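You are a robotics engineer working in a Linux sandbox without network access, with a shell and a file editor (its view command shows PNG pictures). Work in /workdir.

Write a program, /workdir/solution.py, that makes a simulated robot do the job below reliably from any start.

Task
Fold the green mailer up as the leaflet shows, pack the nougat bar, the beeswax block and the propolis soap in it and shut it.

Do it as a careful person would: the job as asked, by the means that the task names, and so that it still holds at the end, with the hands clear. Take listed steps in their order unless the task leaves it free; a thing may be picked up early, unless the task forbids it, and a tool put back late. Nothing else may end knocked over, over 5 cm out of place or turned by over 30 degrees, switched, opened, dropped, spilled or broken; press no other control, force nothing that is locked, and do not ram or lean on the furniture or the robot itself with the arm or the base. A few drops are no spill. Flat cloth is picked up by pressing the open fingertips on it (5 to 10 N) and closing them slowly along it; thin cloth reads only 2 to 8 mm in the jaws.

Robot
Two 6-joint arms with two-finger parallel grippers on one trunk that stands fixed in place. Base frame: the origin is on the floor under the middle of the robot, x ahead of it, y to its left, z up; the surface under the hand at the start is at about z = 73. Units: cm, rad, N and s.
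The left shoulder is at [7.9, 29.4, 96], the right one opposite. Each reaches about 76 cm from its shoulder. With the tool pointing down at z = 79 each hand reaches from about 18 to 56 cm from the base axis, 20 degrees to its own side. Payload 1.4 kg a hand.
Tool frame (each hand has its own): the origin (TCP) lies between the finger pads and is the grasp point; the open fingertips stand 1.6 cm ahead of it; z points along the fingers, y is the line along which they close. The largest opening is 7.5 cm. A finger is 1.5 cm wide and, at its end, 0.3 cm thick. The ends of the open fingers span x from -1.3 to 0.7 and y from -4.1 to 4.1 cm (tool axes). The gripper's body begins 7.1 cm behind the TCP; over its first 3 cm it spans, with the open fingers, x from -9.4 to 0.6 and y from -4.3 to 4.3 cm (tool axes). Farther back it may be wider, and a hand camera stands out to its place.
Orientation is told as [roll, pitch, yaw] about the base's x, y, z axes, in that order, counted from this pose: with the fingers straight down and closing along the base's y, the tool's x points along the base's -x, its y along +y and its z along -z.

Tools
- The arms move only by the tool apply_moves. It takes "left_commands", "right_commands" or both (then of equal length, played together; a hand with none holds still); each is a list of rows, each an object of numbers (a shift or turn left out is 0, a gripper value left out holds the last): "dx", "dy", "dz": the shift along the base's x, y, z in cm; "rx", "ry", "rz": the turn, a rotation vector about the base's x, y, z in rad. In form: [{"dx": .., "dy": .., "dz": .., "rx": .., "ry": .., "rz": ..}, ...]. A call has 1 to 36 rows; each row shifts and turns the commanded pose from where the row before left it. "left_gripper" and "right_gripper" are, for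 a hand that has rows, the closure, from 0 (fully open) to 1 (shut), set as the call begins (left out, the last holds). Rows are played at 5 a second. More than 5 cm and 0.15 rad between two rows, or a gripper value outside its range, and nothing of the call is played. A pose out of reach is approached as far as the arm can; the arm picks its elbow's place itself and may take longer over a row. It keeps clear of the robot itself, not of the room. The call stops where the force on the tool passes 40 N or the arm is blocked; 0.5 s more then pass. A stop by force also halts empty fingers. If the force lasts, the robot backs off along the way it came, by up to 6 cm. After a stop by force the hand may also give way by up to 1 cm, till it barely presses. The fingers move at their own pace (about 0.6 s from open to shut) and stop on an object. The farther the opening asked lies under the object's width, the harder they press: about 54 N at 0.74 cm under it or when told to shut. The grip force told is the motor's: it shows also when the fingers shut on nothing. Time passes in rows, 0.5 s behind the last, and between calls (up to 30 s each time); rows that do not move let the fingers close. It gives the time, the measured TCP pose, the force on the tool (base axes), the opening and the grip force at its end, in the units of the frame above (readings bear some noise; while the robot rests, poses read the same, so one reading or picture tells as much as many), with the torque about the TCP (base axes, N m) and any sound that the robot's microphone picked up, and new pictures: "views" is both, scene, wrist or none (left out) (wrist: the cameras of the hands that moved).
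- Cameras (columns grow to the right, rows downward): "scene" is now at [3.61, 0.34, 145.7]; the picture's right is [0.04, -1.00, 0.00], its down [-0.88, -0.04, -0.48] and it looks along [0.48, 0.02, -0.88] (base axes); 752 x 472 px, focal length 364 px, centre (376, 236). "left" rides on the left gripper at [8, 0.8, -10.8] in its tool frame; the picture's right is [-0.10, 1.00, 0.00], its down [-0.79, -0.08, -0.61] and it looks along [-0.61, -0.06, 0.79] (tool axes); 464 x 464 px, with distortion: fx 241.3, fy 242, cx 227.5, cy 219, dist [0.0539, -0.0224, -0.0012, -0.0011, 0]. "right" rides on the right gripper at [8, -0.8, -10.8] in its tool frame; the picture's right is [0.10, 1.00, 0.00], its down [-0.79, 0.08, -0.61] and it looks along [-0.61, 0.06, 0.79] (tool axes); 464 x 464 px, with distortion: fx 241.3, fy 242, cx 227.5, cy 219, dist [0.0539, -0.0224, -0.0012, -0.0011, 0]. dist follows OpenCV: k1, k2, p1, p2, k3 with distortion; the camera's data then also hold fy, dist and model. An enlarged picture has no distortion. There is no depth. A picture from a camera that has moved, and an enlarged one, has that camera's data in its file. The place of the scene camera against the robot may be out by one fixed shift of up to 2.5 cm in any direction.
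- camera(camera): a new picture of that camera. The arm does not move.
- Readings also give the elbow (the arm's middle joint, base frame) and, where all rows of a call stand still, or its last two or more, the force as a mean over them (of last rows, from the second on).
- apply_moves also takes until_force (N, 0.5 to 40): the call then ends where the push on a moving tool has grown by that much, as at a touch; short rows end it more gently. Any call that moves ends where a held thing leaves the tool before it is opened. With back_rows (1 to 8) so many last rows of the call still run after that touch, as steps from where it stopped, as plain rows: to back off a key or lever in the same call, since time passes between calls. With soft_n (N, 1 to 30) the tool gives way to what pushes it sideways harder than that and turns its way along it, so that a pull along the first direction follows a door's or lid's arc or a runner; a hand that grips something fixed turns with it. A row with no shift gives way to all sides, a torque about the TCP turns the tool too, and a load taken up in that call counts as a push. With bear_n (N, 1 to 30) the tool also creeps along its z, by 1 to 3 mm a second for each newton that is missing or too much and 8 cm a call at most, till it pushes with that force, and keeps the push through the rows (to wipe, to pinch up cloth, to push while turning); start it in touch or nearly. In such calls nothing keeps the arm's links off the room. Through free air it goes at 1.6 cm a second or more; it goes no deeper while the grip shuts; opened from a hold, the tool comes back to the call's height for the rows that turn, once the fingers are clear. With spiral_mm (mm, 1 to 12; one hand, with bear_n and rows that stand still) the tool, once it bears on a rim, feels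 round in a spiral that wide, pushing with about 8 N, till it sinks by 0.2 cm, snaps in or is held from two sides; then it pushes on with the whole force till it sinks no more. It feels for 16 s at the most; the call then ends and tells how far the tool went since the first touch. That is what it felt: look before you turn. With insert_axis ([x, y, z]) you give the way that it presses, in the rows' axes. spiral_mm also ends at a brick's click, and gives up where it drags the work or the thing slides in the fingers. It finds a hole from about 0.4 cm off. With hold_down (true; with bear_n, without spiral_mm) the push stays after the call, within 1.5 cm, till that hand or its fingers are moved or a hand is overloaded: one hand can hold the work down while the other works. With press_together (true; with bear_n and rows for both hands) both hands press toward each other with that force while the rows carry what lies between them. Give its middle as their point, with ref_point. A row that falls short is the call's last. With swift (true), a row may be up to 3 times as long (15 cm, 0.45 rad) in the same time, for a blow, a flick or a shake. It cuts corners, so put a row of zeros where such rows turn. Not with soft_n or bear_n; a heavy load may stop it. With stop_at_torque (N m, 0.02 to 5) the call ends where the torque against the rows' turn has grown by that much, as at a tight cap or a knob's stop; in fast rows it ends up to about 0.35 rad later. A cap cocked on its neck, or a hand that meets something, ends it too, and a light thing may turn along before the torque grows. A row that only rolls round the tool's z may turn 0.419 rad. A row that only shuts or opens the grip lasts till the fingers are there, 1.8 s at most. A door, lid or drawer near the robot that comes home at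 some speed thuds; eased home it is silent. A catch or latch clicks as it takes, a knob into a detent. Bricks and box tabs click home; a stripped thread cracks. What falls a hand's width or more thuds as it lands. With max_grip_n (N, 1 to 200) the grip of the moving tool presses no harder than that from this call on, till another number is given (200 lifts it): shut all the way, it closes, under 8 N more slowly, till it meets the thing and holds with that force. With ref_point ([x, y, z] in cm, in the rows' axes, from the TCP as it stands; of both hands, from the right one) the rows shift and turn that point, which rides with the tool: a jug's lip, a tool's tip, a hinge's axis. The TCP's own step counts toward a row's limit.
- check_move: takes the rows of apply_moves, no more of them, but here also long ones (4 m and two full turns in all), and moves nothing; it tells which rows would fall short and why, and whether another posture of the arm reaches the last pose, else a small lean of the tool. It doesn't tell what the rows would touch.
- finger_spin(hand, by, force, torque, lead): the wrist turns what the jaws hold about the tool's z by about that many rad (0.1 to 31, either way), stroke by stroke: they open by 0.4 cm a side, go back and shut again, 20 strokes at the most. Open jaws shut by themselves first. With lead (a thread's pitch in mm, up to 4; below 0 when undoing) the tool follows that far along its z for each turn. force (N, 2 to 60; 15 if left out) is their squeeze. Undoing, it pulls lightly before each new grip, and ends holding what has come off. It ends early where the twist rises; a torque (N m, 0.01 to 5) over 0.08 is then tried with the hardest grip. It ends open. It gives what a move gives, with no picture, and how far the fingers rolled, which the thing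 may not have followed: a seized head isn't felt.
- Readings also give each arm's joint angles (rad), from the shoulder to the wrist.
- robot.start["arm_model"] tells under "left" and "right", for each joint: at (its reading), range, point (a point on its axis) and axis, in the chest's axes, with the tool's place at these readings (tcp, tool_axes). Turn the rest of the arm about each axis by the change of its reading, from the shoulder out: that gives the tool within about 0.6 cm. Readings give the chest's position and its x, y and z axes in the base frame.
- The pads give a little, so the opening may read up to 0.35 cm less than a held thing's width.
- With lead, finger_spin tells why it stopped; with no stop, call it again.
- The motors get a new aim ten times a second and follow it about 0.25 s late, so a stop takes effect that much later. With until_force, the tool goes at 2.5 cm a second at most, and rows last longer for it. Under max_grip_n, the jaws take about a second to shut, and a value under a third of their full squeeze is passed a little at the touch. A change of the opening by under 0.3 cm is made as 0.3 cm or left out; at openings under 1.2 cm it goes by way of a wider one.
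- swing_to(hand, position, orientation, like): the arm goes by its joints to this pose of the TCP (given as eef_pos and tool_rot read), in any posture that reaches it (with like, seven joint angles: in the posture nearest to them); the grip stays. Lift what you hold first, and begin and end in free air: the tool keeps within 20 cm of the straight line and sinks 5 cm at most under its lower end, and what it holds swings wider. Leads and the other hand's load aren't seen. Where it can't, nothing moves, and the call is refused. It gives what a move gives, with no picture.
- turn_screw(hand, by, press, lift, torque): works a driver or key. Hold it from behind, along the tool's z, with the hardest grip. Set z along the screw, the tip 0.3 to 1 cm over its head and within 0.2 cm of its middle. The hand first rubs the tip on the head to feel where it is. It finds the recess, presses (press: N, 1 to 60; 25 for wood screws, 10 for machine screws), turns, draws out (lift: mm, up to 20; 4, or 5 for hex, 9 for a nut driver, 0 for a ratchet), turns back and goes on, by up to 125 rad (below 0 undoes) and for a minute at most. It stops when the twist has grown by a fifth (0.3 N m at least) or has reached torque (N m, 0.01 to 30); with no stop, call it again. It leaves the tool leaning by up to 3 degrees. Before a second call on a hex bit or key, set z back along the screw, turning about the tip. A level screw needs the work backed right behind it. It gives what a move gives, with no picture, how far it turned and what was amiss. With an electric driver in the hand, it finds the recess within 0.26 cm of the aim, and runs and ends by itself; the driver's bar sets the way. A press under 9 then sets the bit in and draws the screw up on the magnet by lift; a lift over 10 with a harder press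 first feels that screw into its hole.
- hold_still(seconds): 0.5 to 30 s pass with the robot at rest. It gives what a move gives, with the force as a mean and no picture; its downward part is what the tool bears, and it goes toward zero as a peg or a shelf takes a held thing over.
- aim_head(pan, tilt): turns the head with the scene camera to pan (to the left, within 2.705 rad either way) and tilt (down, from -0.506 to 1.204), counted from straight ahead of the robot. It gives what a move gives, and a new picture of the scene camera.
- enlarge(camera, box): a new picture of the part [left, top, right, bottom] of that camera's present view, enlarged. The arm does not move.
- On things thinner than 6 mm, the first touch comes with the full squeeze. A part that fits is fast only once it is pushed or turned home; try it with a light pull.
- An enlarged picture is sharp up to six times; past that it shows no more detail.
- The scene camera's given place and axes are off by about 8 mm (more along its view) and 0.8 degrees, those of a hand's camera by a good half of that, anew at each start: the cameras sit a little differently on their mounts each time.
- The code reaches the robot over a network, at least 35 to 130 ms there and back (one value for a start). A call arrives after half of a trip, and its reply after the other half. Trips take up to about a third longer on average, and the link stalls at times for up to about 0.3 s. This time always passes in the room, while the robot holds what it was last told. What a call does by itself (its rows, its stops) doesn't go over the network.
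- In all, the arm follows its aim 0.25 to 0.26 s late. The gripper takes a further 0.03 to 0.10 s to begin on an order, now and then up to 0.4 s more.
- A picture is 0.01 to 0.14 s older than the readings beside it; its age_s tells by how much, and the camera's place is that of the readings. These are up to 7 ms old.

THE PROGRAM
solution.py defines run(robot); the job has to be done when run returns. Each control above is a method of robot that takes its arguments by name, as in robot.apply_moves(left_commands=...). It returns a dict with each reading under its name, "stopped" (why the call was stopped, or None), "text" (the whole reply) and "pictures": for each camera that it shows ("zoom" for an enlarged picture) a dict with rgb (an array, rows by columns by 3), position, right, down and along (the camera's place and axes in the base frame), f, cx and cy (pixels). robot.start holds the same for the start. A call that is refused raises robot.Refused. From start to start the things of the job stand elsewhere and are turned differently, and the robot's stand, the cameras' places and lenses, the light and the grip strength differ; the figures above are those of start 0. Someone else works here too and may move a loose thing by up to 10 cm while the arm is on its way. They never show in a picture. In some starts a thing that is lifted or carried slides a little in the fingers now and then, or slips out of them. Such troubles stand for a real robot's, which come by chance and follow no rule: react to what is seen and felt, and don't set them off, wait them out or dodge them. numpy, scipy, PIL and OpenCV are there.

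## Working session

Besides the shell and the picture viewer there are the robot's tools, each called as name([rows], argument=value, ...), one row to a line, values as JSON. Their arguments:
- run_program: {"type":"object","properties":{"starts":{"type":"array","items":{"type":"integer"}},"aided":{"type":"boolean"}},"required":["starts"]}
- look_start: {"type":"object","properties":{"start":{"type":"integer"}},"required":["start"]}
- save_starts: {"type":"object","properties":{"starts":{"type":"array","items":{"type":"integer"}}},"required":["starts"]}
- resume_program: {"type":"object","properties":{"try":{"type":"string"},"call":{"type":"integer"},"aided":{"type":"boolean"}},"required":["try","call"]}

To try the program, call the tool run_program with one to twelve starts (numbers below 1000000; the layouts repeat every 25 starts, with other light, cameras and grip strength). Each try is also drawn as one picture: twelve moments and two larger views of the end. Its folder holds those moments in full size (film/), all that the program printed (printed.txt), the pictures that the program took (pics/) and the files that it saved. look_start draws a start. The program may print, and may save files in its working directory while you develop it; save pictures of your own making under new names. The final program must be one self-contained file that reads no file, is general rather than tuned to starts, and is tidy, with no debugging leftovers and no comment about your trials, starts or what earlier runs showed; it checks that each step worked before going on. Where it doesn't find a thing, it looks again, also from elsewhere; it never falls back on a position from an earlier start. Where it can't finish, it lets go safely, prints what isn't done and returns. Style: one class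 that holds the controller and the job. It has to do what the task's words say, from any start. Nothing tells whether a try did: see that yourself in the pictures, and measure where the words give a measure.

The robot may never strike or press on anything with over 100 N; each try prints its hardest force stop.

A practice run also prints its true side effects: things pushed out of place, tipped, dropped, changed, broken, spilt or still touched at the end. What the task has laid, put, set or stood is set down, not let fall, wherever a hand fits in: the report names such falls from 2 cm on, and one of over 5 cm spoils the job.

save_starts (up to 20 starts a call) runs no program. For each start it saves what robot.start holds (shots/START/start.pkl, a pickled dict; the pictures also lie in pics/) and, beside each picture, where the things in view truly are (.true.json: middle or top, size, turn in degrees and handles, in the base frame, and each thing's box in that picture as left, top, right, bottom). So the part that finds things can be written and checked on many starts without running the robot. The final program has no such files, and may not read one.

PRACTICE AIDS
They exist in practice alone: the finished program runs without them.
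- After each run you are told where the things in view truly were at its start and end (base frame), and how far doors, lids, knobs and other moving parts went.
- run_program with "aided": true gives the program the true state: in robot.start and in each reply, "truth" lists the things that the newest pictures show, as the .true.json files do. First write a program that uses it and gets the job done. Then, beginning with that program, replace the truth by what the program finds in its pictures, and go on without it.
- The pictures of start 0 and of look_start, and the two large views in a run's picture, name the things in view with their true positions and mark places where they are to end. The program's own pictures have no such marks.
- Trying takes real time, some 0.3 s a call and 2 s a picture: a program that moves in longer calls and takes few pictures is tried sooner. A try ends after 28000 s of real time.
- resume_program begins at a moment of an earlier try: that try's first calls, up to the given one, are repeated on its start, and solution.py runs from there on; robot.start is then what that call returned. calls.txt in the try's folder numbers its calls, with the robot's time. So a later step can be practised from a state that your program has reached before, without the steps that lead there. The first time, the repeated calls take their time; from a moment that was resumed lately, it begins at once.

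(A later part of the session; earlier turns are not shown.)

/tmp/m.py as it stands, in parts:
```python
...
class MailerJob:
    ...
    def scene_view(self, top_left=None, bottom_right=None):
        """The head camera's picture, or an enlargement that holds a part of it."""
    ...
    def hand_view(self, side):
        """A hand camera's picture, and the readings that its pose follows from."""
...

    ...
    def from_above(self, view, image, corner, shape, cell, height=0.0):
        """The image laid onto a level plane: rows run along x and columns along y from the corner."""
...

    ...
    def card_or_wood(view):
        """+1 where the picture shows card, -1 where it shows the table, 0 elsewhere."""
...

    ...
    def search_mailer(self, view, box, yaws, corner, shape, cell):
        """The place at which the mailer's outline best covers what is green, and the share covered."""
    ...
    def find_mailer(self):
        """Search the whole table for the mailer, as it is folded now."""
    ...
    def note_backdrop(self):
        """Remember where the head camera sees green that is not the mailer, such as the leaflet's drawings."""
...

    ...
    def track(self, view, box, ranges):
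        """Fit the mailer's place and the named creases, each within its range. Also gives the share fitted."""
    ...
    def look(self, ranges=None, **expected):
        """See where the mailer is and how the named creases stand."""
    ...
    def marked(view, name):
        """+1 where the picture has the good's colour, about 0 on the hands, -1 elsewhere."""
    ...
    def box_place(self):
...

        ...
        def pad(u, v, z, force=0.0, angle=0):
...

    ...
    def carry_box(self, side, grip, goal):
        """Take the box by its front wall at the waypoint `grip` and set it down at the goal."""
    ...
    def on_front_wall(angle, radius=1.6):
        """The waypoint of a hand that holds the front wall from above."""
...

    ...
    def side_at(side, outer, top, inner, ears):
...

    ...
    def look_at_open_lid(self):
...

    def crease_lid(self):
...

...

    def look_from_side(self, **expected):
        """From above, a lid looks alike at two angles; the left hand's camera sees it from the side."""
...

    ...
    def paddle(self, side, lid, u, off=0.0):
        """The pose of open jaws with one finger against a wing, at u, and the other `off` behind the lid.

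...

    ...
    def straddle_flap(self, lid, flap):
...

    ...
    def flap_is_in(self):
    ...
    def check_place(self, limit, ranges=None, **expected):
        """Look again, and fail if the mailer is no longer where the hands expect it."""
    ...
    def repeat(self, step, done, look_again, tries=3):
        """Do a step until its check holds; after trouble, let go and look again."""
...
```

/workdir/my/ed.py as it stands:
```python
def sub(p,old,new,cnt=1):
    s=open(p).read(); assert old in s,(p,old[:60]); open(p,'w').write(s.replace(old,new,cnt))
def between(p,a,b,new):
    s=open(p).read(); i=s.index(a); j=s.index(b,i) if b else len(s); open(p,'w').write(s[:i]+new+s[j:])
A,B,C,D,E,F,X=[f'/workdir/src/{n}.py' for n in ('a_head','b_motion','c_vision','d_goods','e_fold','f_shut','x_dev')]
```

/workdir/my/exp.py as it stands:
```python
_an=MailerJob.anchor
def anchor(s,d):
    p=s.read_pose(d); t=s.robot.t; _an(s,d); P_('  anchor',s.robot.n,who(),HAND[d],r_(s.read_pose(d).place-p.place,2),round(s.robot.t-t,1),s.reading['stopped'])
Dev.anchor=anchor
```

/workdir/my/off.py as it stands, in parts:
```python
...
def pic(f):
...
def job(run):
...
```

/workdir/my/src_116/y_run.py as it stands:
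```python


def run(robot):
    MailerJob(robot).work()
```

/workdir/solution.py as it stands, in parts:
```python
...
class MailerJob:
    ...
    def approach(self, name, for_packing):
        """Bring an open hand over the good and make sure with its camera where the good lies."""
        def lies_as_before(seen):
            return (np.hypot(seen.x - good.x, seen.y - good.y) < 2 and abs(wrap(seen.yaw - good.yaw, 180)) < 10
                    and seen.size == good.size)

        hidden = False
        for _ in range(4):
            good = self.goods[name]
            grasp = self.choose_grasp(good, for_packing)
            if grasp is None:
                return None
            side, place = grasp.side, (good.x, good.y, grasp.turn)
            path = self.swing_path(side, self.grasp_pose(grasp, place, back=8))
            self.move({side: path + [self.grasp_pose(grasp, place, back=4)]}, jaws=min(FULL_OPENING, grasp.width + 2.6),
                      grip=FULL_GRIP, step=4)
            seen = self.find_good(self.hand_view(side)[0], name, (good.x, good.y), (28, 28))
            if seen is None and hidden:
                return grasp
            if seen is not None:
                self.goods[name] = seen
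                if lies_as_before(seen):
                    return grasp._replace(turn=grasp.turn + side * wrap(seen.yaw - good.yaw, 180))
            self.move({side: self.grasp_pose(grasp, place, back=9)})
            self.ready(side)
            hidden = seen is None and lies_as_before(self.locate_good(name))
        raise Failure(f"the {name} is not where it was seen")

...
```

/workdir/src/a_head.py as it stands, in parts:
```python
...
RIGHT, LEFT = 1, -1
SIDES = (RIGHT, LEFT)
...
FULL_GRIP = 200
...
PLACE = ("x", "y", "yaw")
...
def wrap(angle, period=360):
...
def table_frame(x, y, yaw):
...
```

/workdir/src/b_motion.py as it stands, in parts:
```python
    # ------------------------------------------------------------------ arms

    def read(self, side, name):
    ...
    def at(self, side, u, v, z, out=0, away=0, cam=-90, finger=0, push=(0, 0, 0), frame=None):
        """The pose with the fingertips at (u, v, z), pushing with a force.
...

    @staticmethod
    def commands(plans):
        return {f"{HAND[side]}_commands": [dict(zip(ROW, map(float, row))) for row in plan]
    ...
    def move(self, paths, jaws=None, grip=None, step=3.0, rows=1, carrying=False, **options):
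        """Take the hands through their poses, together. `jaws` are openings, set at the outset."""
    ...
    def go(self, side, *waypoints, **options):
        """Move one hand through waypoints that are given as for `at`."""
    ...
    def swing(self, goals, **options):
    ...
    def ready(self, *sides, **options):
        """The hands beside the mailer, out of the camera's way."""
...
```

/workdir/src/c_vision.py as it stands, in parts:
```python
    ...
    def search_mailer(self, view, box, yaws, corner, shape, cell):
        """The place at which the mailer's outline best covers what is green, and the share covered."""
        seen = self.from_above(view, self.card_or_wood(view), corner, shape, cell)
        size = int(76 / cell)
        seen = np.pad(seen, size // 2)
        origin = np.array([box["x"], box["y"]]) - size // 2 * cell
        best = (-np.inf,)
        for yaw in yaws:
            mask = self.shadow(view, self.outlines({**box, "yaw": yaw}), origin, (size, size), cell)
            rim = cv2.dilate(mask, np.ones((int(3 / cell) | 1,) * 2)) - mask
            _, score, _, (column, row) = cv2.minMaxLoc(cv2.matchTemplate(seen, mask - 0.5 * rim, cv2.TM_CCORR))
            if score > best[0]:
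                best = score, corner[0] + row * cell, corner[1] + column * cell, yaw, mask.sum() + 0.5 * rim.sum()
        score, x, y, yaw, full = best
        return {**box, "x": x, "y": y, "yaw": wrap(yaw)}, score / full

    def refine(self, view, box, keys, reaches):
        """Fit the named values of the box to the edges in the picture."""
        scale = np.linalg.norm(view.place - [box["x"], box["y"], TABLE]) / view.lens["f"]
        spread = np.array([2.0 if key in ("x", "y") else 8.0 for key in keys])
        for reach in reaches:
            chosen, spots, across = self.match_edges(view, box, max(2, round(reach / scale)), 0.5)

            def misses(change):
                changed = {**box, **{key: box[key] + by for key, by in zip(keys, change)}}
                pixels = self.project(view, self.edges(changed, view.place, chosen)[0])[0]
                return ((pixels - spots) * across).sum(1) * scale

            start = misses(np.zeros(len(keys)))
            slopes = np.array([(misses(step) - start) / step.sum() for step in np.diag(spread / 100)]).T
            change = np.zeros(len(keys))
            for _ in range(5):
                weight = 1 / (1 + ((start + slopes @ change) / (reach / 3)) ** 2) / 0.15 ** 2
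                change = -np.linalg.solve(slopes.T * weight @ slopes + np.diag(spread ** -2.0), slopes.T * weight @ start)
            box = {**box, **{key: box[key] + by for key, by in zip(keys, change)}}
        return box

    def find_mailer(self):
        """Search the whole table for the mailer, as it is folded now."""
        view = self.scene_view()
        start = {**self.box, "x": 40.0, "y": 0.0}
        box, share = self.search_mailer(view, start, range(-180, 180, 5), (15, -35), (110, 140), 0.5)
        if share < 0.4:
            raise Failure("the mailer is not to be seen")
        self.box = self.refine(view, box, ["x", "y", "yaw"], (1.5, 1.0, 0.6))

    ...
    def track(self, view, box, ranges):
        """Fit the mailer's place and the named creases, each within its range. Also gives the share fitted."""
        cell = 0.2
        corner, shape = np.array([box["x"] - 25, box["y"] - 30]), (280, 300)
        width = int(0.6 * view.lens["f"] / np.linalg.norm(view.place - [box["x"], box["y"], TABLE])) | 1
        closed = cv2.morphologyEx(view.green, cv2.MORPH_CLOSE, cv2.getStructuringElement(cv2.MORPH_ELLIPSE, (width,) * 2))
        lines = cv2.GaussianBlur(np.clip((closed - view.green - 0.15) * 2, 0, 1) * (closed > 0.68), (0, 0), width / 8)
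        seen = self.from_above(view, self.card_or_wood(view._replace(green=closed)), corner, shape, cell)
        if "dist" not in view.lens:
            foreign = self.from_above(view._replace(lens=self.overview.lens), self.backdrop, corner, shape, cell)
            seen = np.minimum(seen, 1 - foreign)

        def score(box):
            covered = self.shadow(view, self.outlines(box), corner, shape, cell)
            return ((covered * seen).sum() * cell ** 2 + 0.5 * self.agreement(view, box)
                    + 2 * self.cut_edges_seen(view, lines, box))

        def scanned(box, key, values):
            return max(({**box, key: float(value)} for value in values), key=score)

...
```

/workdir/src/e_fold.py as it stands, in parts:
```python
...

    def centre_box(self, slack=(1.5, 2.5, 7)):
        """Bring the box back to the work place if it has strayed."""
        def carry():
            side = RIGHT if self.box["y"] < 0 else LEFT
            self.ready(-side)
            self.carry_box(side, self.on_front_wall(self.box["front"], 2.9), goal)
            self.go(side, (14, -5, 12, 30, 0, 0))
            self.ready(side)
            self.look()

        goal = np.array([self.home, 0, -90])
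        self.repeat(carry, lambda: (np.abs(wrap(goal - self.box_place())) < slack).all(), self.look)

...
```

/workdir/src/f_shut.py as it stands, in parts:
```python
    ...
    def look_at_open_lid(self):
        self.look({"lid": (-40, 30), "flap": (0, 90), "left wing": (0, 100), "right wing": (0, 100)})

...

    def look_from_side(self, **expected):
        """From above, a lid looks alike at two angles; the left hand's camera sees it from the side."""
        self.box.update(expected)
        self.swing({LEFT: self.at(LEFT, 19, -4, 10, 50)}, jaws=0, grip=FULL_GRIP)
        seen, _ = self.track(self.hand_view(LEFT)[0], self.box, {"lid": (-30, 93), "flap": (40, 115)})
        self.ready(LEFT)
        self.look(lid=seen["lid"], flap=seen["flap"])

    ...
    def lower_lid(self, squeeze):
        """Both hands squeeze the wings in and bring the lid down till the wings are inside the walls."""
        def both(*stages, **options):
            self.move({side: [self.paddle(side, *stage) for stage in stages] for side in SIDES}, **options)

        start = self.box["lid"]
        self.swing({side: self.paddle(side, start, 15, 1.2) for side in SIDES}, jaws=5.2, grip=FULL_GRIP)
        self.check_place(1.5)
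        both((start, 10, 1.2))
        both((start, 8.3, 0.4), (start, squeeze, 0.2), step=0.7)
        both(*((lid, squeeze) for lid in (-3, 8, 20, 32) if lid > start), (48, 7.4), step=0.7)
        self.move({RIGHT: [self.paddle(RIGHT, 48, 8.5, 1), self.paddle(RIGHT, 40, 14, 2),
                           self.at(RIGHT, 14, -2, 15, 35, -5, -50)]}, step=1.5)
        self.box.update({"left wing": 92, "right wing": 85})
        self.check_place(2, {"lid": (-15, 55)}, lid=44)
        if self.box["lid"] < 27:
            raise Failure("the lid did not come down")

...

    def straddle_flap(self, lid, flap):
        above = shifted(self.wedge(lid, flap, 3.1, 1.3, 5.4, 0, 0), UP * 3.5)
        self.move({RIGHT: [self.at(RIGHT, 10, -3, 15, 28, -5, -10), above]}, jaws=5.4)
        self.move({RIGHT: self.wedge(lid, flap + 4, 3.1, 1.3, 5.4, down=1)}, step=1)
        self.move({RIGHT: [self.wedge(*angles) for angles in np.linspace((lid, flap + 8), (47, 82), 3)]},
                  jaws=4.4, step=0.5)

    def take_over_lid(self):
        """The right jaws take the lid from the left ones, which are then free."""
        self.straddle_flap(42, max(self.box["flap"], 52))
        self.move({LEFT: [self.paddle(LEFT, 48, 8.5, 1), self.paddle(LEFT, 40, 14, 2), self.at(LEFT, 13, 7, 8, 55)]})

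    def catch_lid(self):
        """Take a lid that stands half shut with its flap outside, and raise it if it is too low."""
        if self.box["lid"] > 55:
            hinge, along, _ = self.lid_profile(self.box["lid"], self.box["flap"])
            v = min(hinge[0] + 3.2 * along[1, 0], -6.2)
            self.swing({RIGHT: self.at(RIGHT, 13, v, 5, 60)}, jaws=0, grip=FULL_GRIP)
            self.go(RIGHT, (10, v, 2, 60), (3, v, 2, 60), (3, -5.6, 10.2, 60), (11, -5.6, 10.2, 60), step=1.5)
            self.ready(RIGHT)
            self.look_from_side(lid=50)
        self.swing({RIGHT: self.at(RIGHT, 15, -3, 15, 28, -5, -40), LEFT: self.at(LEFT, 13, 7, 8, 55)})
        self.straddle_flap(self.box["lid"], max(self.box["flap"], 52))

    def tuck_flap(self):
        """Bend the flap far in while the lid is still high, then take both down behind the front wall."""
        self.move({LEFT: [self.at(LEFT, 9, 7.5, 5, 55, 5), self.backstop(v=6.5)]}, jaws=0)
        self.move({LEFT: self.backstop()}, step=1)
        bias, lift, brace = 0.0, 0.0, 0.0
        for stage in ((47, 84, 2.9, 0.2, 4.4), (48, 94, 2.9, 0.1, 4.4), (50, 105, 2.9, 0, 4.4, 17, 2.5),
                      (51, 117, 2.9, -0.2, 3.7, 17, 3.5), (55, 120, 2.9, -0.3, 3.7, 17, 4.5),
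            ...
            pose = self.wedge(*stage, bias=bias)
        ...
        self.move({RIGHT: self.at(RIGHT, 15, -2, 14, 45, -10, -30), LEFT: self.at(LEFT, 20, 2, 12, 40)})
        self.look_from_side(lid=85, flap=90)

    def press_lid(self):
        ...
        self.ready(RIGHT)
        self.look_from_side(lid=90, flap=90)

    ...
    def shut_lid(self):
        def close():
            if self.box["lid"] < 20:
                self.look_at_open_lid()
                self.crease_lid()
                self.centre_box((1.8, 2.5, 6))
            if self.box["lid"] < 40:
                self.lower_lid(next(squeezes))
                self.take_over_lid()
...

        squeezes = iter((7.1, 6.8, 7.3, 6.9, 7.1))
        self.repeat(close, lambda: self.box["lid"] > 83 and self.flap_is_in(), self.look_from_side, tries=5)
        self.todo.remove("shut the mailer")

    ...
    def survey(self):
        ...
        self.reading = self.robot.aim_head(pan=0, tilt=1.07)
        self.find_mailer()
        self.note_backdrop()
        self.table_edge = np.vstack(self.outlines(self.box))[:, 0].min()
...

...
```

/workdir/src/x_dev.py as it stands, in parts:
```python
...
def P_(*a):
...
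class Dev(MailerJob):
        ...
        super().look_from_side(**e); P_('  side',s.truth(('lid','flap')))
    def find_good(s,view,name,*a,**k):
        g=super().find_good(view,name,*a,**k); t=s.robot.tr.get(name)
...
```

run_program(starts=[116,121,123], aided=true)

```text
start 116: the program ran to its end; ended at 694 s after 465 calls; force stops 0; side effects: none; picture: runs/155_start116/film.png
truly, at the start (base frame, cm): green mailer middle [33.5, 10.2, 73.1], turned -122.0 degrees; nougat bar middle [34.5, 42.4, 73.8], turned 79.0 degrees; green mailer inside top [33.8, 9.9, 73.3], turned -122.0 degrees; beeswax block middle [42.0, 33.6, 73.8], turned 91.0 degrees; propolis soap middle [25.5, -31.2, 73.9], turned -58.0 degrees; green mailer right outer wall middle [27.8, 1.0, 73.1], turned to -0.0 degrees (shut 90.0, open 0.0); green mailer right wall top middle [26.4, -1.3, 73.1], turned to -0.0 degrees (shut 90.0, open 0.0); green mailer right inner wall middle [25.0, -3.6, 73.1], turned to 0.0 degrees (shut 90.0, open 0.0); green mailer right back ear middle [34.1, -2.0, 73.1], turned to 0.0 degrees (shut 90.0, open 0.0); green mailer right front ear middle [22.4, 5.3, 73.1], turned to -0.0 degrees (shut 90.0, open 0.0); green mailer left front ear middle [32.9, 22.3, 73.1], turned to -0.0 degrees (shut 90.0, open 0.0); green mailer back wall middle [39.5, 6.4, 73.1], turned to -0.0 degrees (shut 90.0, open 0.0); green mailer front wall middle [27.5, 13.8, 73.1], turned to 0.0 degrees (shut 90.0, open 0.0); green mailer right lid wing middle [40.7, -4.8, 73.1], turned to 0.0 degrees (shut 90.0, open 0.0); green mailer left inner wall middle [42.0, 23.9, 73.1], turned to 0.0 degrees (shut 90.0, open 0.0); green mailer left wall top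 middle [40.6, 21.6, 73.1], turned to -0.0 degrees (shut 90.0, open 0.0)
truly, at the end (base frame, cm): green mailer middle [37.0, 0.2, 73.1], turned -86.0 degrees; green mailer inside top [37.4, 0.3, 73.3], turned -86.0 degrees; green mailer left wall top middle [36.4, 8.2, 77.9], turned to 94.0 degrees (shut 90.0, open 0.0); green mailer right wall top middle [37.5, -7.8, 77.9], turned to 93.8 degrees (shut 90.0, open 0.0); green mailer left outer wall middle [36.3, 8.6, 75.6], turned to 89.4 degrees (shut 90.0, open 0.0); green mailer right outer wall middle [37.6, -8.1, 75.6], turned to 89.4 degrees (shut 90.0, open 0.0); green mailer right front ear middle [34.8, -8.0, 75.4], turned to 89.3 degrees (shut 90.0, open 0.0); green mailer left inner wall middle [36.4, 7.9, 75.6], turned to 85.1 degrees (shut 90.0, open 0.0); green mailer left lid wing middle [36.5, 7.5, 76.0], turned to 88.6 degrees (shut 90.0, open 0.0); green mailer left front ear middle [33.7, 8.0, 75.4], turned to 89.3 degrees (shut 90.0, open 0.0); green mailer right inner wall middle [37.5, -7.4, 75.6], turned to 85.4 degrees (shut 90.0, open 0.0); green mailer right lid wing middle [37.6, -7.0, 76.0], turned to 88.6 degrees (shut 90.0, open 0.0); green mailer lid middle [37.0, 0.2, 77.7], turned to 91.5 degrees (shut 90.0, open 0.0); green mailer back wall middle [41.5, 0.6, 75.6], turned to 91.3 degrees (shut 90.0, open 0.0); green mailer tuck flap middle [32.6, -0.1, 75.5], turned to 88.0 degrees (shut 90.0, open 0.0); green mailer front wall middle [32.3, -0.1, 75.5], turned to 89.3 degrees (shut 90.0, open 0.0)
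truly, parts that move: green mailer right outer wall turns from 90 (shut) to 0 (open) degrees: -0 at the start, -0 to 92.8 on the way, 89.4 at the end; green mailer right wall top turns from 90 (shut) to 0 (open) degrees: -0 at the start, -0 to 94.1 on the way, 93.8 at the end; green mailer right inner wall turns from 90 (shut) to 0 (open) degrees: 0 at the start, 0 to 108.7 on the way, 85.4 at the end; green mailer right back ear turns from 90 (shut) to 0 (open) degrees: 0 at the start, -10.6 to 131.2 on the way, 87.9 at the end; green mailer right front ear turns from 90 (shut) to 0 (open) degrees: -0 at the start, -9.1 to 147.8 on the way, 89.3 at the end; green mailer left front ear turns from 90 (shut) to 0 (open) degrees: -0 at the start, -9.1 to 152 on the way, 89.3 at the end; green mailer back wall turns from 90 (shut) to 0 (open) degrees: -0 at the start, -0 to 138.4 on the way, 91.3 at the end; green mailer front wall turns from 90 (shut) to 0 (open) degrees: 0 at the start, 0 to 139.8 on the way, 89.3 at the end
trying again: a move was stopped (stopped in row 6 (left hand): the force on the tool changed by as much as was asked; the commanded pose now lies on the row's line, as far along as the tool got)

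start 121: the program ran to its end; ended at 736 s after 484 calls; force stops 0; side effects: none; picture: runs/155_start121/film.png
truly, at the start (base frame, cm): green mailer middle [43.7, -1.6, 73.1], turned -109.0 degrees; nougat bar middle [36.1, 30.2, 73.8], turned 112.0 degrees; green mailer inside top [44.1, -1.7, 73.3], turned -109.0 degrees; beeswax block middle [54.6, 20.1, 73.8], turned 68.0 degrees; propolis soap middle [40.9, -34.2, 73.9], turned 115.0 degrees; green mailer left front ear middle [40.5, 10.1, 73.1], turned to -0.0 degrees (shut 90.0, open 0.0); green mailer right front ear middle [33.9, -8.7, 73.1], turned to -0.0 degrees (shut 90.0, open 0.0); green mailer left inner wall middle [49.1, 13.6, 73.1], turned to 0.0 degrees (shut 90.0, open 0.0); green mailer left wall top middle [48.2, 11.1, 73.1], turned to -0.0 degrees (shut 90.0, open 0.0); green mailer right wall top middle [39.2, -14.3, 73.1], turned to -0.0 degrees (shut 90.0, open 0.0); green mailer right inner wall middle [38.3, -16.8, 73.1], turned to 0.0 degrees (shut 90.0, open 0.0); green mailer right outer wall middle [40.1, -11.7, 73.1], turned to -0.0 degrees (shut 90.0, open 0.0); green mailer left outer wall middle [47.3, 8.6, 73.1], turned to -0.0 degrees (shut 90.0, open 0.0); green mailer front wall middle [37.1, 0.8, 73.1], turned to 0.0 degrees (shut 90.0, open 0.0); green mailer right back ear middle [46.9, -13.3, 73.1], turned to 0.0 degrees (shut 90.0, open 0.0); green mailer left back ear middle [53.5, 5.5, 73.1], turned to 0.0 degrees (shut 90.0, open 0.0)
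truly, at the end (base frame, cm): green mailer middle [39.2, 0.5, 73.1], turned -89.0 degrees; green mailer left wall top middle [39.0, 8.5, 77.9], turned to 94.1 degrees (shut 90.0, open 0.0); green mailer right wall top middle [39.3, -7.5, 77.9], turned to 92.9 degrees (shut 90.0, open 0.0); green mailer left outer wall middle [39.0, 8.8, 75.6], turned to 89.4 degrees (shut 90.0, open 0.0); green mailer left front ear middle [36.3, 8.5, 75.4], turned to 89.3 degrees (shut 90.0, open 0.0); green mailer left inner wall middle [39.0, 8.1, 75.6], turned to 85.1 degrees (shut 90.0, open 0.0); green mailer right outer wall middle [39.3, -7.9, 75.6], turned to 89.4 degrees (shut 90.0, open 0.0); green mailer left lid wing middle [39.1, 7.7, 76.0], turned to 88.6 degrees (shut 90.0, open 0.0); green mailer right front ear middle [36.6, -7.6, 75.4], turned to 89.3 degrees (shut 90.0, open 0.0); green mailer right inner wall middle [39.3, -7.1, 75.6], turned to 86.3 degrees (shut 90.0, open 0.0); green mailer right lid wing middle [39.3, -6.7, 76.0], turned to 88.6 degrees (shut 90.0, open 0.0); green mailer lid middle [39.2, 0.5, 77.7], turned to 91.5 degrees (shut 90.0, open 0.0); green mailer front wall middle [34.5, 0.4, 75.5], turned to 89.2 degrees (shut 90.0, open 0.0); green mailer tuck flap middle [34.8, 0.4, 75.5], turned to 87.9 degrees (shut 90.0, open 0.0); green mailer back wall middle [43.8, 0.6, 75.6], turned to 91.3 degrees (shut 90.0, open 0.0); leaflet middle [78.2, 5.0, 86.3], turned -89.0 degrees
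truly, parts that move: green mailer left front ear turns from 90 (shut) to 0 (open) degrees: -0 at the start, -10.9 to 143.9 on the way, 89.3 at the end; green mailer right front ear turns from 90 (shut) to 0 (open) degrees: -0 at the start, -10.9 to 142.8 on the way, 89.3 at the end; green mailer left inner wall turns from 90 (shut) to 0 (open) degrees: 0 at the start, 0 to 111.5 on the way, 85.1 at the end; green mailer left wall top turns from 90 (shut) to 0 (open) degrees: -0 at the start, -0 to 99.5 on the way, 94.1 at the end; green mailer right wall top turns from 90 (shut) to 0 (open) degrees: -0 at the start, -0 to 93.9 on the way, 92.9 at the end; green mailer right inner wall turns from 90 (shut) to 0 (open) degrees: 0 at the start, 0 to 110.6 on the way, 86.3 at the end; green mailer right outer wall turns from 90 (shut) to 0 (open) degrees: -0 at the start, -0 to 92.6 on the way, 89.4 at the end; green mailer left outer wall turns from 90 (shut) to 0 (open) degrees: -0 at the start, -0 to 90.6 on the way, 89.4 at the end
trying again: a move was stopped (stopped in row 6 (left hand): the held thing left the tool; the commanded pose is now the measured one)

start 123: the program ran to its end; ended at 758 s after 516 calls; force stops 0; side effects: none; picture: runs/155_start123/film.png
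truly, at the start (base frame, cm): green mailer middle [30.5, 4.0, 73.1], turned 144.0 degrees; nougat bar middle [49.3, 27.2, 73.8], turned -134.0 degrees; green mailer inside top [30.2, 3.6, 73.3], turned 144.0 degrees; beeswax block middle [43.6, 42.4, 73.8], turned 162.0 degrees; propolis soap middle [34.3, -25.7, 73.9], turned 24.0 degrees; green mailer back wall middle [26.3, -1.7, 73.1], turned to -0.0 degrees (shut 90.0, open 0.0); green mailer lid middle [22.2, -7.3, 73.1], turned to -0.0 degrees (shut 90.0, open 0.0); green mailer left back ear middle [34.4, -7.5, 73.1], turned to 0.0 degrees (shut 90.0, open 0.0); green mailer left lid wing middle [29.3, -12.6, 73.1], turned to 0.0 degrees (shut 90.0, open 0.0); green mailer left outer wall middle [39.1, -2.4, 73.1], turned to -0.0 degrees (shut 90.0, open 0.0); green mailer right back ear middle [18.4, 4.3, 73.1], turned to 0.0 degrees (shut 90.0, open 0.0); green mailer right lid wing middle [15.0, -2.0, 73.1], turned to 0.0 degrees (shut 90.0, open 0.0); green mailer tuck flap middle [18.3, -12.5, 73.1], turned to -0.0 degrees (shut 90.0, open 0.0); green mailer left wall top middle [41.3, -4.0, 73.1], turned to -0.0 degrees (shut 90.0, open 0.0); green mailer right outer wall middle [21.8, 10.3, 73.1], turned to -0.0 degrees (shut 90.0, open 0.0); green mailer front wall middle [34.6, 9.6, 73.1], turned to 0.0 degrees (shut 90.0, open 0.0)
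truly, at the end (base frame, cm): green mailer middle [40.0, 0.0, 73.1], turned -87.0 degrees; green mailer left wall top middle [39.5, 8.0, 77.9], turned to 94.0 degrees (shut 90.0, open 0.0); green mailer right wall top middle [40.5, -8.0, 77.9], turned to 92.9 degrees (shut 90.0, open 0.0); green mailer left outer wall middle [39.5, 8.3, 75.6], turned to 89.4 degrees (shut 90.0, open 0.0); green mailer left front ear middle [36.9, 7.8, 75.4], turned to 89.4 degrees (shut 90.0, open 0.0); green mailer left inner wall middle [39.6, 7.6, 75.6], turned to 85.2 degrees (shut 90.0, open 0.0); green mailer right outer wall middle [40.5, -8.3, 75.6], turned to 89.4 degrees (shut 90.0, open 0.0); green mailer right front ear middle [37.8, -8.2, 75.4], turned to 89.3 degrees (shut 90.0, open 0.0); green mailer left lid wing middle [39.7, 7.2, 76.1], turned to 88.6 degrees (shut 90.0, open 0.0); green mailer right inner wall middle [40.5, -7.6, 75.6], turned to 86.2 degrees (shut 90.0, open 0.0); green mailer right lid wing middle [40.6, -7.2, 76.1], turned to 88.6 degrees (shut 90.0, open 0.0); green mailer lid middle [40.1, 0.0, 77.8], turned to 91.5 degrees (shut 90.0, open 0.0); green mailer tuck flap middle [35.7, -0.3, 75.6], turned to 88.0 degrees (shut 90.0, open 0.0); green mailer front wall middle [35.4, -0.3, 75.5], turned to 89.8 degrees (shut 90.0, open 0.0); green mailer back wall middle [44.6, 0.3, 75.6], turned to 90.7 degrees (shut 90.0, open 0.0); leaflet middle [68.5, 5.9, 86.3], turned -90.0 degrees
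truly, parts that move: green mailer back wall turns from 90 (shut) to 0 (open) degrees: -0 at the start, -0 to 138.9 on the way, 90.7 at the end; green mailer lid turns from 90 (shut) to 0 (open) degrees: -0 at the start, -39.9 to 91.5 on the way, 91.5 at the end; green mailer left back ear turns from 90 (shut) to 0 (open) degrees: 0 at the start, -8.6 to 127.4 on the way, 89.4 at the end; green mailer left lid wing turns from 90 (shut) to 0 (open) degrees: 0 at the start, -2.6 to 141.1 on the way, 88.6 at the end; green mailer left outer wall turns from 90 (shut) to 0 (open) degrees: -0 at the start, -0 to 90.6 on the way, 89.4 at the end; green mailer right back ear turns from 90 (shut) to 0 (open) degrees: 0 at the start, -7.5 to 132.2 on the way, 87.9 at the end; green mailer right lid wing turns from 90 (shut) to 0 (open) degrees: 0 at the start, -1.3 to 142 on the way, 88.6 at the end; green mailer tuck flap turns from 90 (shut) to 0 (open) degrees: -0 at the start, -16.6 to 122.2 on the way, 88 at the end
```

```bash
cd /workdir && python my/sum.py 155 8; grep -h "anchor" runs/155*/log.txt | cut -c1-80 | head -14; grep -h -E "lower_lid:.* L=|side d" runs/155*/log.txt | cut -c1-110; grep -B3 -A12 "LET GO" runs/155_start116/log.txt | grep "^ G" | cut -c1-90
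```

```text
# 155_start116 END 464 693.6 0 L=92 T=88 Lt=94 Rt=94 r90.0/83.2 ! p89.1/86.3 ! p89.1/88.9
   clear_table@27 STOP 35 take:961 (left hand): the force on the tool changed by as much as was as
    LET GO 37 (" ((left hand): the force on the tool changed by as much as was asked
# 155_start121 END 483 735.9 0 L=92 T=88 Lt=94 Rt=93 r90.3/90.5 ! p89.8/90.0 ! p89.8/89.7
   pack_goods@337 LET GO 357 (' ((left hand): the held thing left the tool; the commanded pose is 
# 155_start123 END 515 758.0 0 L=92 T=88 Lt=94 Rt=93 r90.9/91.0 ! p90.7/90.6 ! p90.0/89.9
   lock_sides@274 DESYNC 378 seat_sides:1513 right [0.57,0.42]
  anchor 1 survey:1839 right [-0.01,0.01,0.0] 0.8 None
  anchor 2 survey:1839 left [0.0,0.0,0.0] 0.7 None
  anchor 36 take:961 right [0.0,0.0,0.0] 0.7 None
  anchor 37 take:961 left [0.01,0.03,0.03] 0.8 None
  anchor 1 survey:1839 right [0.0,0.01,0.0] 0.8 None
  anchor 2 survey:1839 left [0.0,0.0,0.0] 0.8 None
  anchor 356 pack:1563 right [0.0,0.01,0.0] 0.8 None
  anchor 357 pack:1563 left [0.0,0.0,0.0] 0.8 None
  anchor 1 survey:1839 right [0.0,0.0,0.0] 0.8 None
  anchor 2 survey:1839 left [0.0,0.0,0.0] 0.8 None
 L433 lower_lid:1690 [37.4,0.3,-85.4] 0.86 d[0.3,-0.1,-0.4] L=30/41
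  side d[0.2,0.2,0.2] L=87/91 T=84/89
  side d[0.1,0.2,0.2] L=88/92 T=84
 L452 lower_lid:1690 [38.2,0.4,-89.4] 0.87 d[-1.1,-0.1,-0.4] L=65/43
  side d[-1.0,0.1,-0.2] L=86/88 T=84/92
  side d[-1.1,0.1,-0.1] L=88/92 T=85
 L484 lower_lid:1690 [39.3,0.2,272.3] 0.87 d[-0.5,0.2,-0.7] L=63/42
  side d[-0.4,0.4,0.5] L=87/88 T=84/92
  side d[-0.5,0.4,0.4] L=88/92 T=84
 G44 locate_good:879 bee None  [48.7,33.3,73.8] 
 G46 locate_good:882 bee [49.2,33.5,82.0]  d[0.4,0.2,1.0] 
 G49 approach:945 bee [49.0,33.6,81.0]  d[0.3,0.3,0.0] 
 G62 approach:945 pro [25.6,-31.5,122.0]  d[0.1,-0.3,0.0] 
```

```bash
cd /workdir && sed -n '/def card_or_wood/,/^$/p' src/c_vision.py; cat my/off.py; sed -n '/== clear_table/,/LET GO/p' runs/155_start116/log.txt | cut -c1-90; for r in 116 121 123; do ls runs/151_start$r/pics | grep png | tail -5 | tr '\n' ' '; done
```

```text
    def card_or_wood(view):
        """+1 where the picture shows card, -1 where it shows the table, 0 elsewhere."""
        return (view.green > 0.68).astype(np.float32) - (view.green < 0.22)

import sys,json,pickle,glob,numpy as np
sys.path.insert(0,'/tmp'); from m import *
from PIL import Image
def pic(f):
    p=json.load(open(f[:-4]+'.json')); p['rgb']=np.array(Image.open(f).convert('RGB')); return p
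class RB:
    start=pickle.load(open(glob.glob('/workdir/shots/*/start.pkl')[0],'rb')); nxt=None
    def camera(s,camera): return {'pictures':{camera:s.nxt}}
    def enlarge(s,camera,box): return {'pictures':{'zoom':s.nxt}}
def job(run):
    rb=RB(); j=MailerJob(rb); fs=sorted(glob.glob(f'/workdir/runs/{run}/pics/*_scene.png')); rb.nxt=pic(fs[1]); j.find_mailer(); j.note_backdrop(); return j,rb
def zoom(run,call):
    calls=[int(l.split()[0]) for l in open(f'/workdir/runs/{run}/calls.txt') if 'enlarge' in l]; fs=sorted(glob.glob(f'/workdir/runs/{run}/pics/*_zoom.png'))
    return fs[calls[-len(fs):].index(call)]
== clear_table call 27 t 27.0
 G28 locate_good:879 nou [34.8,42.6,78.0]  d[0.3,0.2,-1.0] 
 G29 locate_good:879 bee [42.3,34.0,89.0]  d[0.3,0.4,-2.0] 
 G30 locate_good:879 pro [26.0,-31.3,122.0]  d[0.5,-0.1,0.0] 
 G33 approach:945 bee [43.9,33.8,88.0]  d[-3.4,0.4,6.0] 
  STOP 35 take:961 stopped in row 6 (left hand): the force on the tool changed by as much 
  anchor 36 take:961 right [0.0,0.0,0.0] 0.7 None
  anchor 37 take:961 left [0.01,0.03,0.03] 0.8 None
 LET GO 37 Failure("a move was stopped (stopped in row 6 (left hand): the force on the too
476_scene.png 484_left.png 486_zoom.png 487_scene.png 494_scene.png 557_zoom.png 565_left.png 567_zoom.png 568_scene.png 575_scene.png 629_scene.png 630_zoom.png 644_left.png 646_zoom.png 654_scene.png 
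```

```bash
cd /workdir && cat > /tmp/t2.py <<'E'
exec(open('my/off.py').read())
for run,f,truth in (('151_start116','494_scene.png',(37.2,-7,-90)),('151_start121','575_scene.png',(35.3,-4.9,-109)),('151_start123','654_scene.png',(31.9,-5,-54))):
    j,rb=job(run); rb.nxt=pic(f'runs/{run}/pics/{f}'); view=j.scene_view()
    for s in SIDES: j.box.update(j.side_at(s,90,90,90,90))
    j.box.update({'front':90,'back':90,'left wing':88,'right wing':88})
    print(run,truth)
    for lid,flap in ((-10,52),(20,52),(45,60),(88,90)):
        b,sh=j.search_mailer(view,{**j.box,'x':40.,'y':0.,'lid':lid,'flap':flap},range(-180,180,5),(15,-35),(110,140),0.5)
        print('  ',lid,[round(float(b[k]),1) for k in PLACE],round(float(sh),2))
E
python /tmp/t2.py; python my/mont.py 3 420 1 runs/151_start116/pics/486_zoom.png runs/151_start121/pics/567_zoom.png runs/151_start123/pics/654_scene.png
```

```text
151_start116 (37.2, -7, -90)
   -10 [64.5, 6.0, 110.0] 0.37
   20 [64.5, 6.0, -70.0] 0.32
   45 [64.5, 6.0, -70.0] 0.36
   88 [64.5, 6.0, -70.0] 0.36
151_start121 (35.3, -4.9, -109)
   -10 [37.5, -3.5, 70.0] 0.25
   20 [36.5, -3.0, -115.0] 0.19
   45 [37.5, -3.5, -110.0] 0.27
   88 [37.5, -3.5, -110.0] 0.26
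151_start123 (31.9, -5, -54)
   -10 [31.5, -5.5, 130.0] 0.33
   20 [31.0, -6.0, -50.0] 0.34
   45 [31.5, -5.5, -55.0] 0.37
   88 [31.5, -5.5, 125.0] 0.38
```

View /workdir/my/m.png

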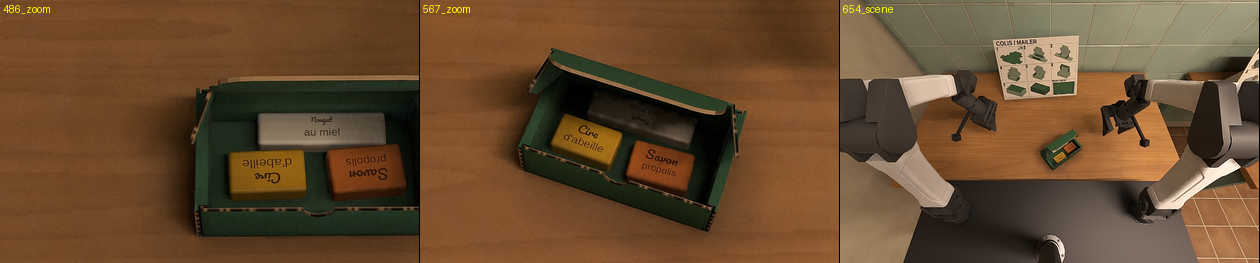

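```bash
cd /workdir && cat > /tmp/e.py <<'E'
exec(open('my/ed.py').read())
between(C,'    @staticmethod\n    def card_or_wood','\n    # ---','''    def card_or_wood(self, view):
        """+1 where the picture shows card or what is packed in it, -1 where it shows the table, 0 elsewhere."""
        seen = (view.green > 0.68).astype(np.float32) - (view.green < 0.22)
        for name in self.packed:
            seen[self.marked(view, name) > 0] = 1
        return seen

    def card_from_above(self, view, corner, shape, cell):
        """The same as a map of the table, without the green things that are not the mailer."""
        seen = self.from_above(view, self.card_or_wood(view), corner, shape, cell)
        if "dist" in view.lens:
            return seen
        foreign = self.from_above(view._replace(lens=self.overview.lens), self.backdrop, corner, shape, cell)
        return np.minimum(seen, 1 - foreign)
''')
sub(C,'''        seen = self.from_above(view, self.card_or_wood(view), corner, shape, cell)
        size = int(76 / cell)
        seen = np.pad(seen, size // 2)
''','''        size = int(76 / cell)
        seen = np.pad(self.card_from_above(view, corner, shape, cell), size // 2)
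''')
sub(C,'''        seen = self.from_above(view, self.card_or_wood(view._replace(green=closed)), corner, shape, cell)
        if "dist" not in view.lens:
            foreign = self.from_above(view._replace(lens=self.overview.lens), self.backdrop, corner, shape, cell)
            seen = np.minimum(seen, 1 - foreign)
''','''        seen = self.card_from_above(view._replace(green=closed), corner, shape, cell)
''')
sub(C,'''    def find_mailer(self):
        """Search the whole table for the mailer, as it is folded now."""
        view = self.scene_view()
        start = {**self.box, "x": 40.0, "y": 0.0}
        box, share = self.search_mailer(view, start, range(-180, 180, 5), (15, -35), (110, 140), 0.5)
''','''    def find_mailer(self, turned=75):
        """Search the whole table for the mailer, as it is folded now. It may have turned by so much."""
        view = self.scene_view()
        start, yaws = {**self.box, "x": 40.0, "y": 0.0}, self.box["yaw"] + np.arange(-turned, turned, 5)
        box, share = self.search_mailer(view, start, yaws, (15, -35), (110, 140), 0.5)
''')
sub(F,'''        self.find_mailer()
        self.note_backdrop()''','''        self.find_mailer(180)
        self.note_backdrop()''')
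sub(D,'''return (np.hypot(seen.x - good.x, seen.y - good.y) < 2 and abs(wrap(seen.yaw - good.yaw, 180)) < 10''','''return (np.hypot(seen.x - good.x, seen.y - good.y) < 1 and abs(wrap(seen.yaw - good.yaw, 180)) < 8''')
sub(D,'for _ in range(4):\n            good = self.goods[name]','for _ in range(5):\n            good = self.goods[name]')
E
python /tmp/e.py; grep -n "card_or_wood\|search_mailer" src/*.py | cut -c1-130; sed -i 's/j.find_mailer()/j.find_mailer(180)/' my/off.py; python my/build.py >/dev/null
sed -i "s/    print(run,truth)/    print(run,truth); j.packed=dict.fromkeys(GOODS)/; s/range(-180,180,5)/range(-165,-15,5)/" /tmp/t2.py; python /tmp/t2.py
```

```text
src/c_vision.py:85:    def card_or_wood(self, view):
src/c_vision.py:94:        seen = self.from_above(view, self.card_or_wood(view), corner, shape, cell)
src/c_vision.py:202:    def search_mailer(self, view, box, yaws, corner, shape, cell):
src/c_vision.py:242:        box, share = self.search_mailer(view, start, yaws, (15, -35), (110, 140), 0.5)
src/c_vision.py:400:        seen = cv2.GaussianBlur(self.card_or_wood(view), (0, 0), 3)
151_start116 (37.2, -7, -90)
   -10 [59.0, 23.0, -70.0] 0.43
   20 [36.5, -6.5, -90.0] 0.6
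   45 [38.0, -6.0, -85.0] 0.71
   88 [38.0, -6.0, -85.0] 0.71
151_start121 (35.3, -4.9, -109)
   -10 [34.5, -2.0, -135.0] 0.16
   20 [36.5, -3.0, -115.0] 0.47
   45 [37.5, -3.5, -110.0] 0.6
   88 [37.5, -3.5, -110.0] 0.59
151_start123 (31.9, -5, -54)
   -10 [29.5, -7.0, -55.0] 0.18
   20 [31.0, -6.0, -50.0] 0.57
   45 [31.5, -5.5, -55.0] 0.63
   88 [31.5, -5.5, -55.0] 0.64
```

```bash
cd /workdir && cat > /tmp/e.py <<'E'
exec(open('my/ed.py').read())
between(E,'    def centre_box(','    # -----------------------------------------','''    def lift_box_to(self, goal):
        side = RIGHT if self.box["y"] < 0 else LEFT
        self.ready(-side)
        self.carry_box(side, self.on_front_wall(self.box["front"], 2.9), goal)
        self.go(side, (14, -5, 12, 30, 0, 0))
        self.ready(side)

    def slide_box_to(self, goal):
        """Slide the locked box along between the open jaws of both hands."""
        def beside(*stages):
            return {side: [self.at(side, u, 0, z, 45, 0, 0, push=(-force, 0, 0),
                                   frame=table_frame(*(start + share * wrap(goal - start))))
                           for share, u, z, force in stages] for side in SIDES}

        start = self.box_place()
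        self.swing({side: path[0] for side, path in beside((0, 15, 5, 0)).items()}, jaws=6, grip=FULL_GRIP)
        self.move(beside((0, 10.5, 2.4, 0)))
        self.move(beside(*((share, 8.9, 2.4, 2.5) for share in (0, 0.25, 0.5, 0.75, 1))), step=1)
        self.move(beside((1, 10.5, 2.4, 0), (1, 17, 6, 0)), step=2)
        self.box.update(zip(PLACE, goal))
        self.ready(*SIDES, jaws=0)

    def centre_box(self, slack=(1.5, 2.5, 7)):
        """Bring the box back to the work place if it has strayed."""
        def bring():
            (self.slide_box_to if len(self.locked) == 2 else self.lift_box_to)(goal)
            self.look()

        goal = np.array([self.home, 0, -90])
        self.repeat(bring, lambda: (np.abs(wrap(goal - self.box_place())) < slack).all(), self.look)

''')
between(F,'    def look_from_side(','    @staticmethod\n    def lid_profile','''    def look_from_side(self, side, ranges):
        """From above, a lid looks alike at two angles; a hand's camera tells them apart."""
        self.swing({side: self.at(side, 19, -4, 10, 50)}, jaws=0, grip=FULL_GRIP)
        seen, _ = self.track(self.hand_view(side)[0], self.box, ranges)
        self.box.update({key: seen[key] for key in ranges})

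    def look_at_lid(self, lid=45, flap=60):
        self.look({"lid": (-30, 93)}, lid=lid, flap=flap)
        self.look_from_side(LEFT, {"lid": (-30, 93), "flap": (40, 115)})
        self.ready(LEFT)
        self.look()

''')
sub(F,'self.look({"lid": (-40, 30), "flap": (0, 90),','self.look({"lid": (-40, 32), "flap": (-10, 90),')
sub(F,'''        self.move({RIGHT: [self.paddle(RIGHT, 48, 8.5, 1), self.paddle(RIGHT, 40, 14, 2),
                           self.at(RIGHT, 14, -2, 15, 35, -5, -50)]}, step=1.5)
        self.box.update({"left wing": 92, "right wing": 85})
        self.check_place(2, {"lid": (-15, 55)}, lid=44)
        if self.box["lid"] < 27:
''','''        self.move({RIGHT: [self.paddle(RIGHT, 48, 8.5, 1), self.paddle(RIGHT, 40, 14, 2)]}, step=1.5)
        self.box.update({"lid": 42, "left wing": 92, "right wing": 85})
        self.look_from_side(RIGHT, {"lid": (-15, 55)})
        self.check_place(3)
        if self.box["lid"] < 33:
''')
sub(F,'self.straddle_flap(42, max(self.box["flap"], 52))','self.straddle_flap()')
sub(F,'self.straddle_flap(self.box["lid"], max(self.box["flap"], 52))','self.straddle_flap()')
sub(F,'''    def straddle_flap(self, lid, flap):
''','''    def straddle_flap(self):
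        lid, flap = self.box["lid"], max(self.box["flap"], 52)
''')
sub(F,'''        self.straddle_flap()
        self.move({LEFT: [self.paddle(LEFT, 48''','''        self.swing({RIGHT: self.at(RIGHT, 15, -3, 15, 28, -5, -40)})
        self.straddle_flap()
        self.move({LEFT: [self.paddle(LEFT, 48''')
sub(F,'self.look_from_side(lid=50)','self.look_at_lid()')
sub(F,'''        self.look_from_side(lid=85, flap=90)''','''        self.look_at_lid(85, 90)''')
sub(F,'''self.look_from_side(lid=90, flap=90)''','''self.look_at_lid(90, 90)''')
sub(F,'''            if self.box["lid"] < 20:
                self.look_at_open_lid()
                self.crease_lid()
                self.centre_box((1.8, 2.5, 6))
            if self.box["lid"] < 40:
''','''            if self.box["lid"] < 32:
                self.look_at_open_lid()
                self.crease_lid()
            if not self.flap_is_in():
                self.centre_box((1.8, 2.5, 7))
            if self.box["lid"] < 38:
''')
sub(F,'self.look_from_side, tries=5)','self.look_at_lid, tries=5)')
between(X,'    def look_from_side(','    def find_good','''    def look_from_side(s,*a):
        super().look_from_side(*a); P_('  side',f'{s.fit:.2f}',s.truth(a[1]))
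''')
E
python /tmp/e.py; python my/build.py
```

```text
(no output)
```

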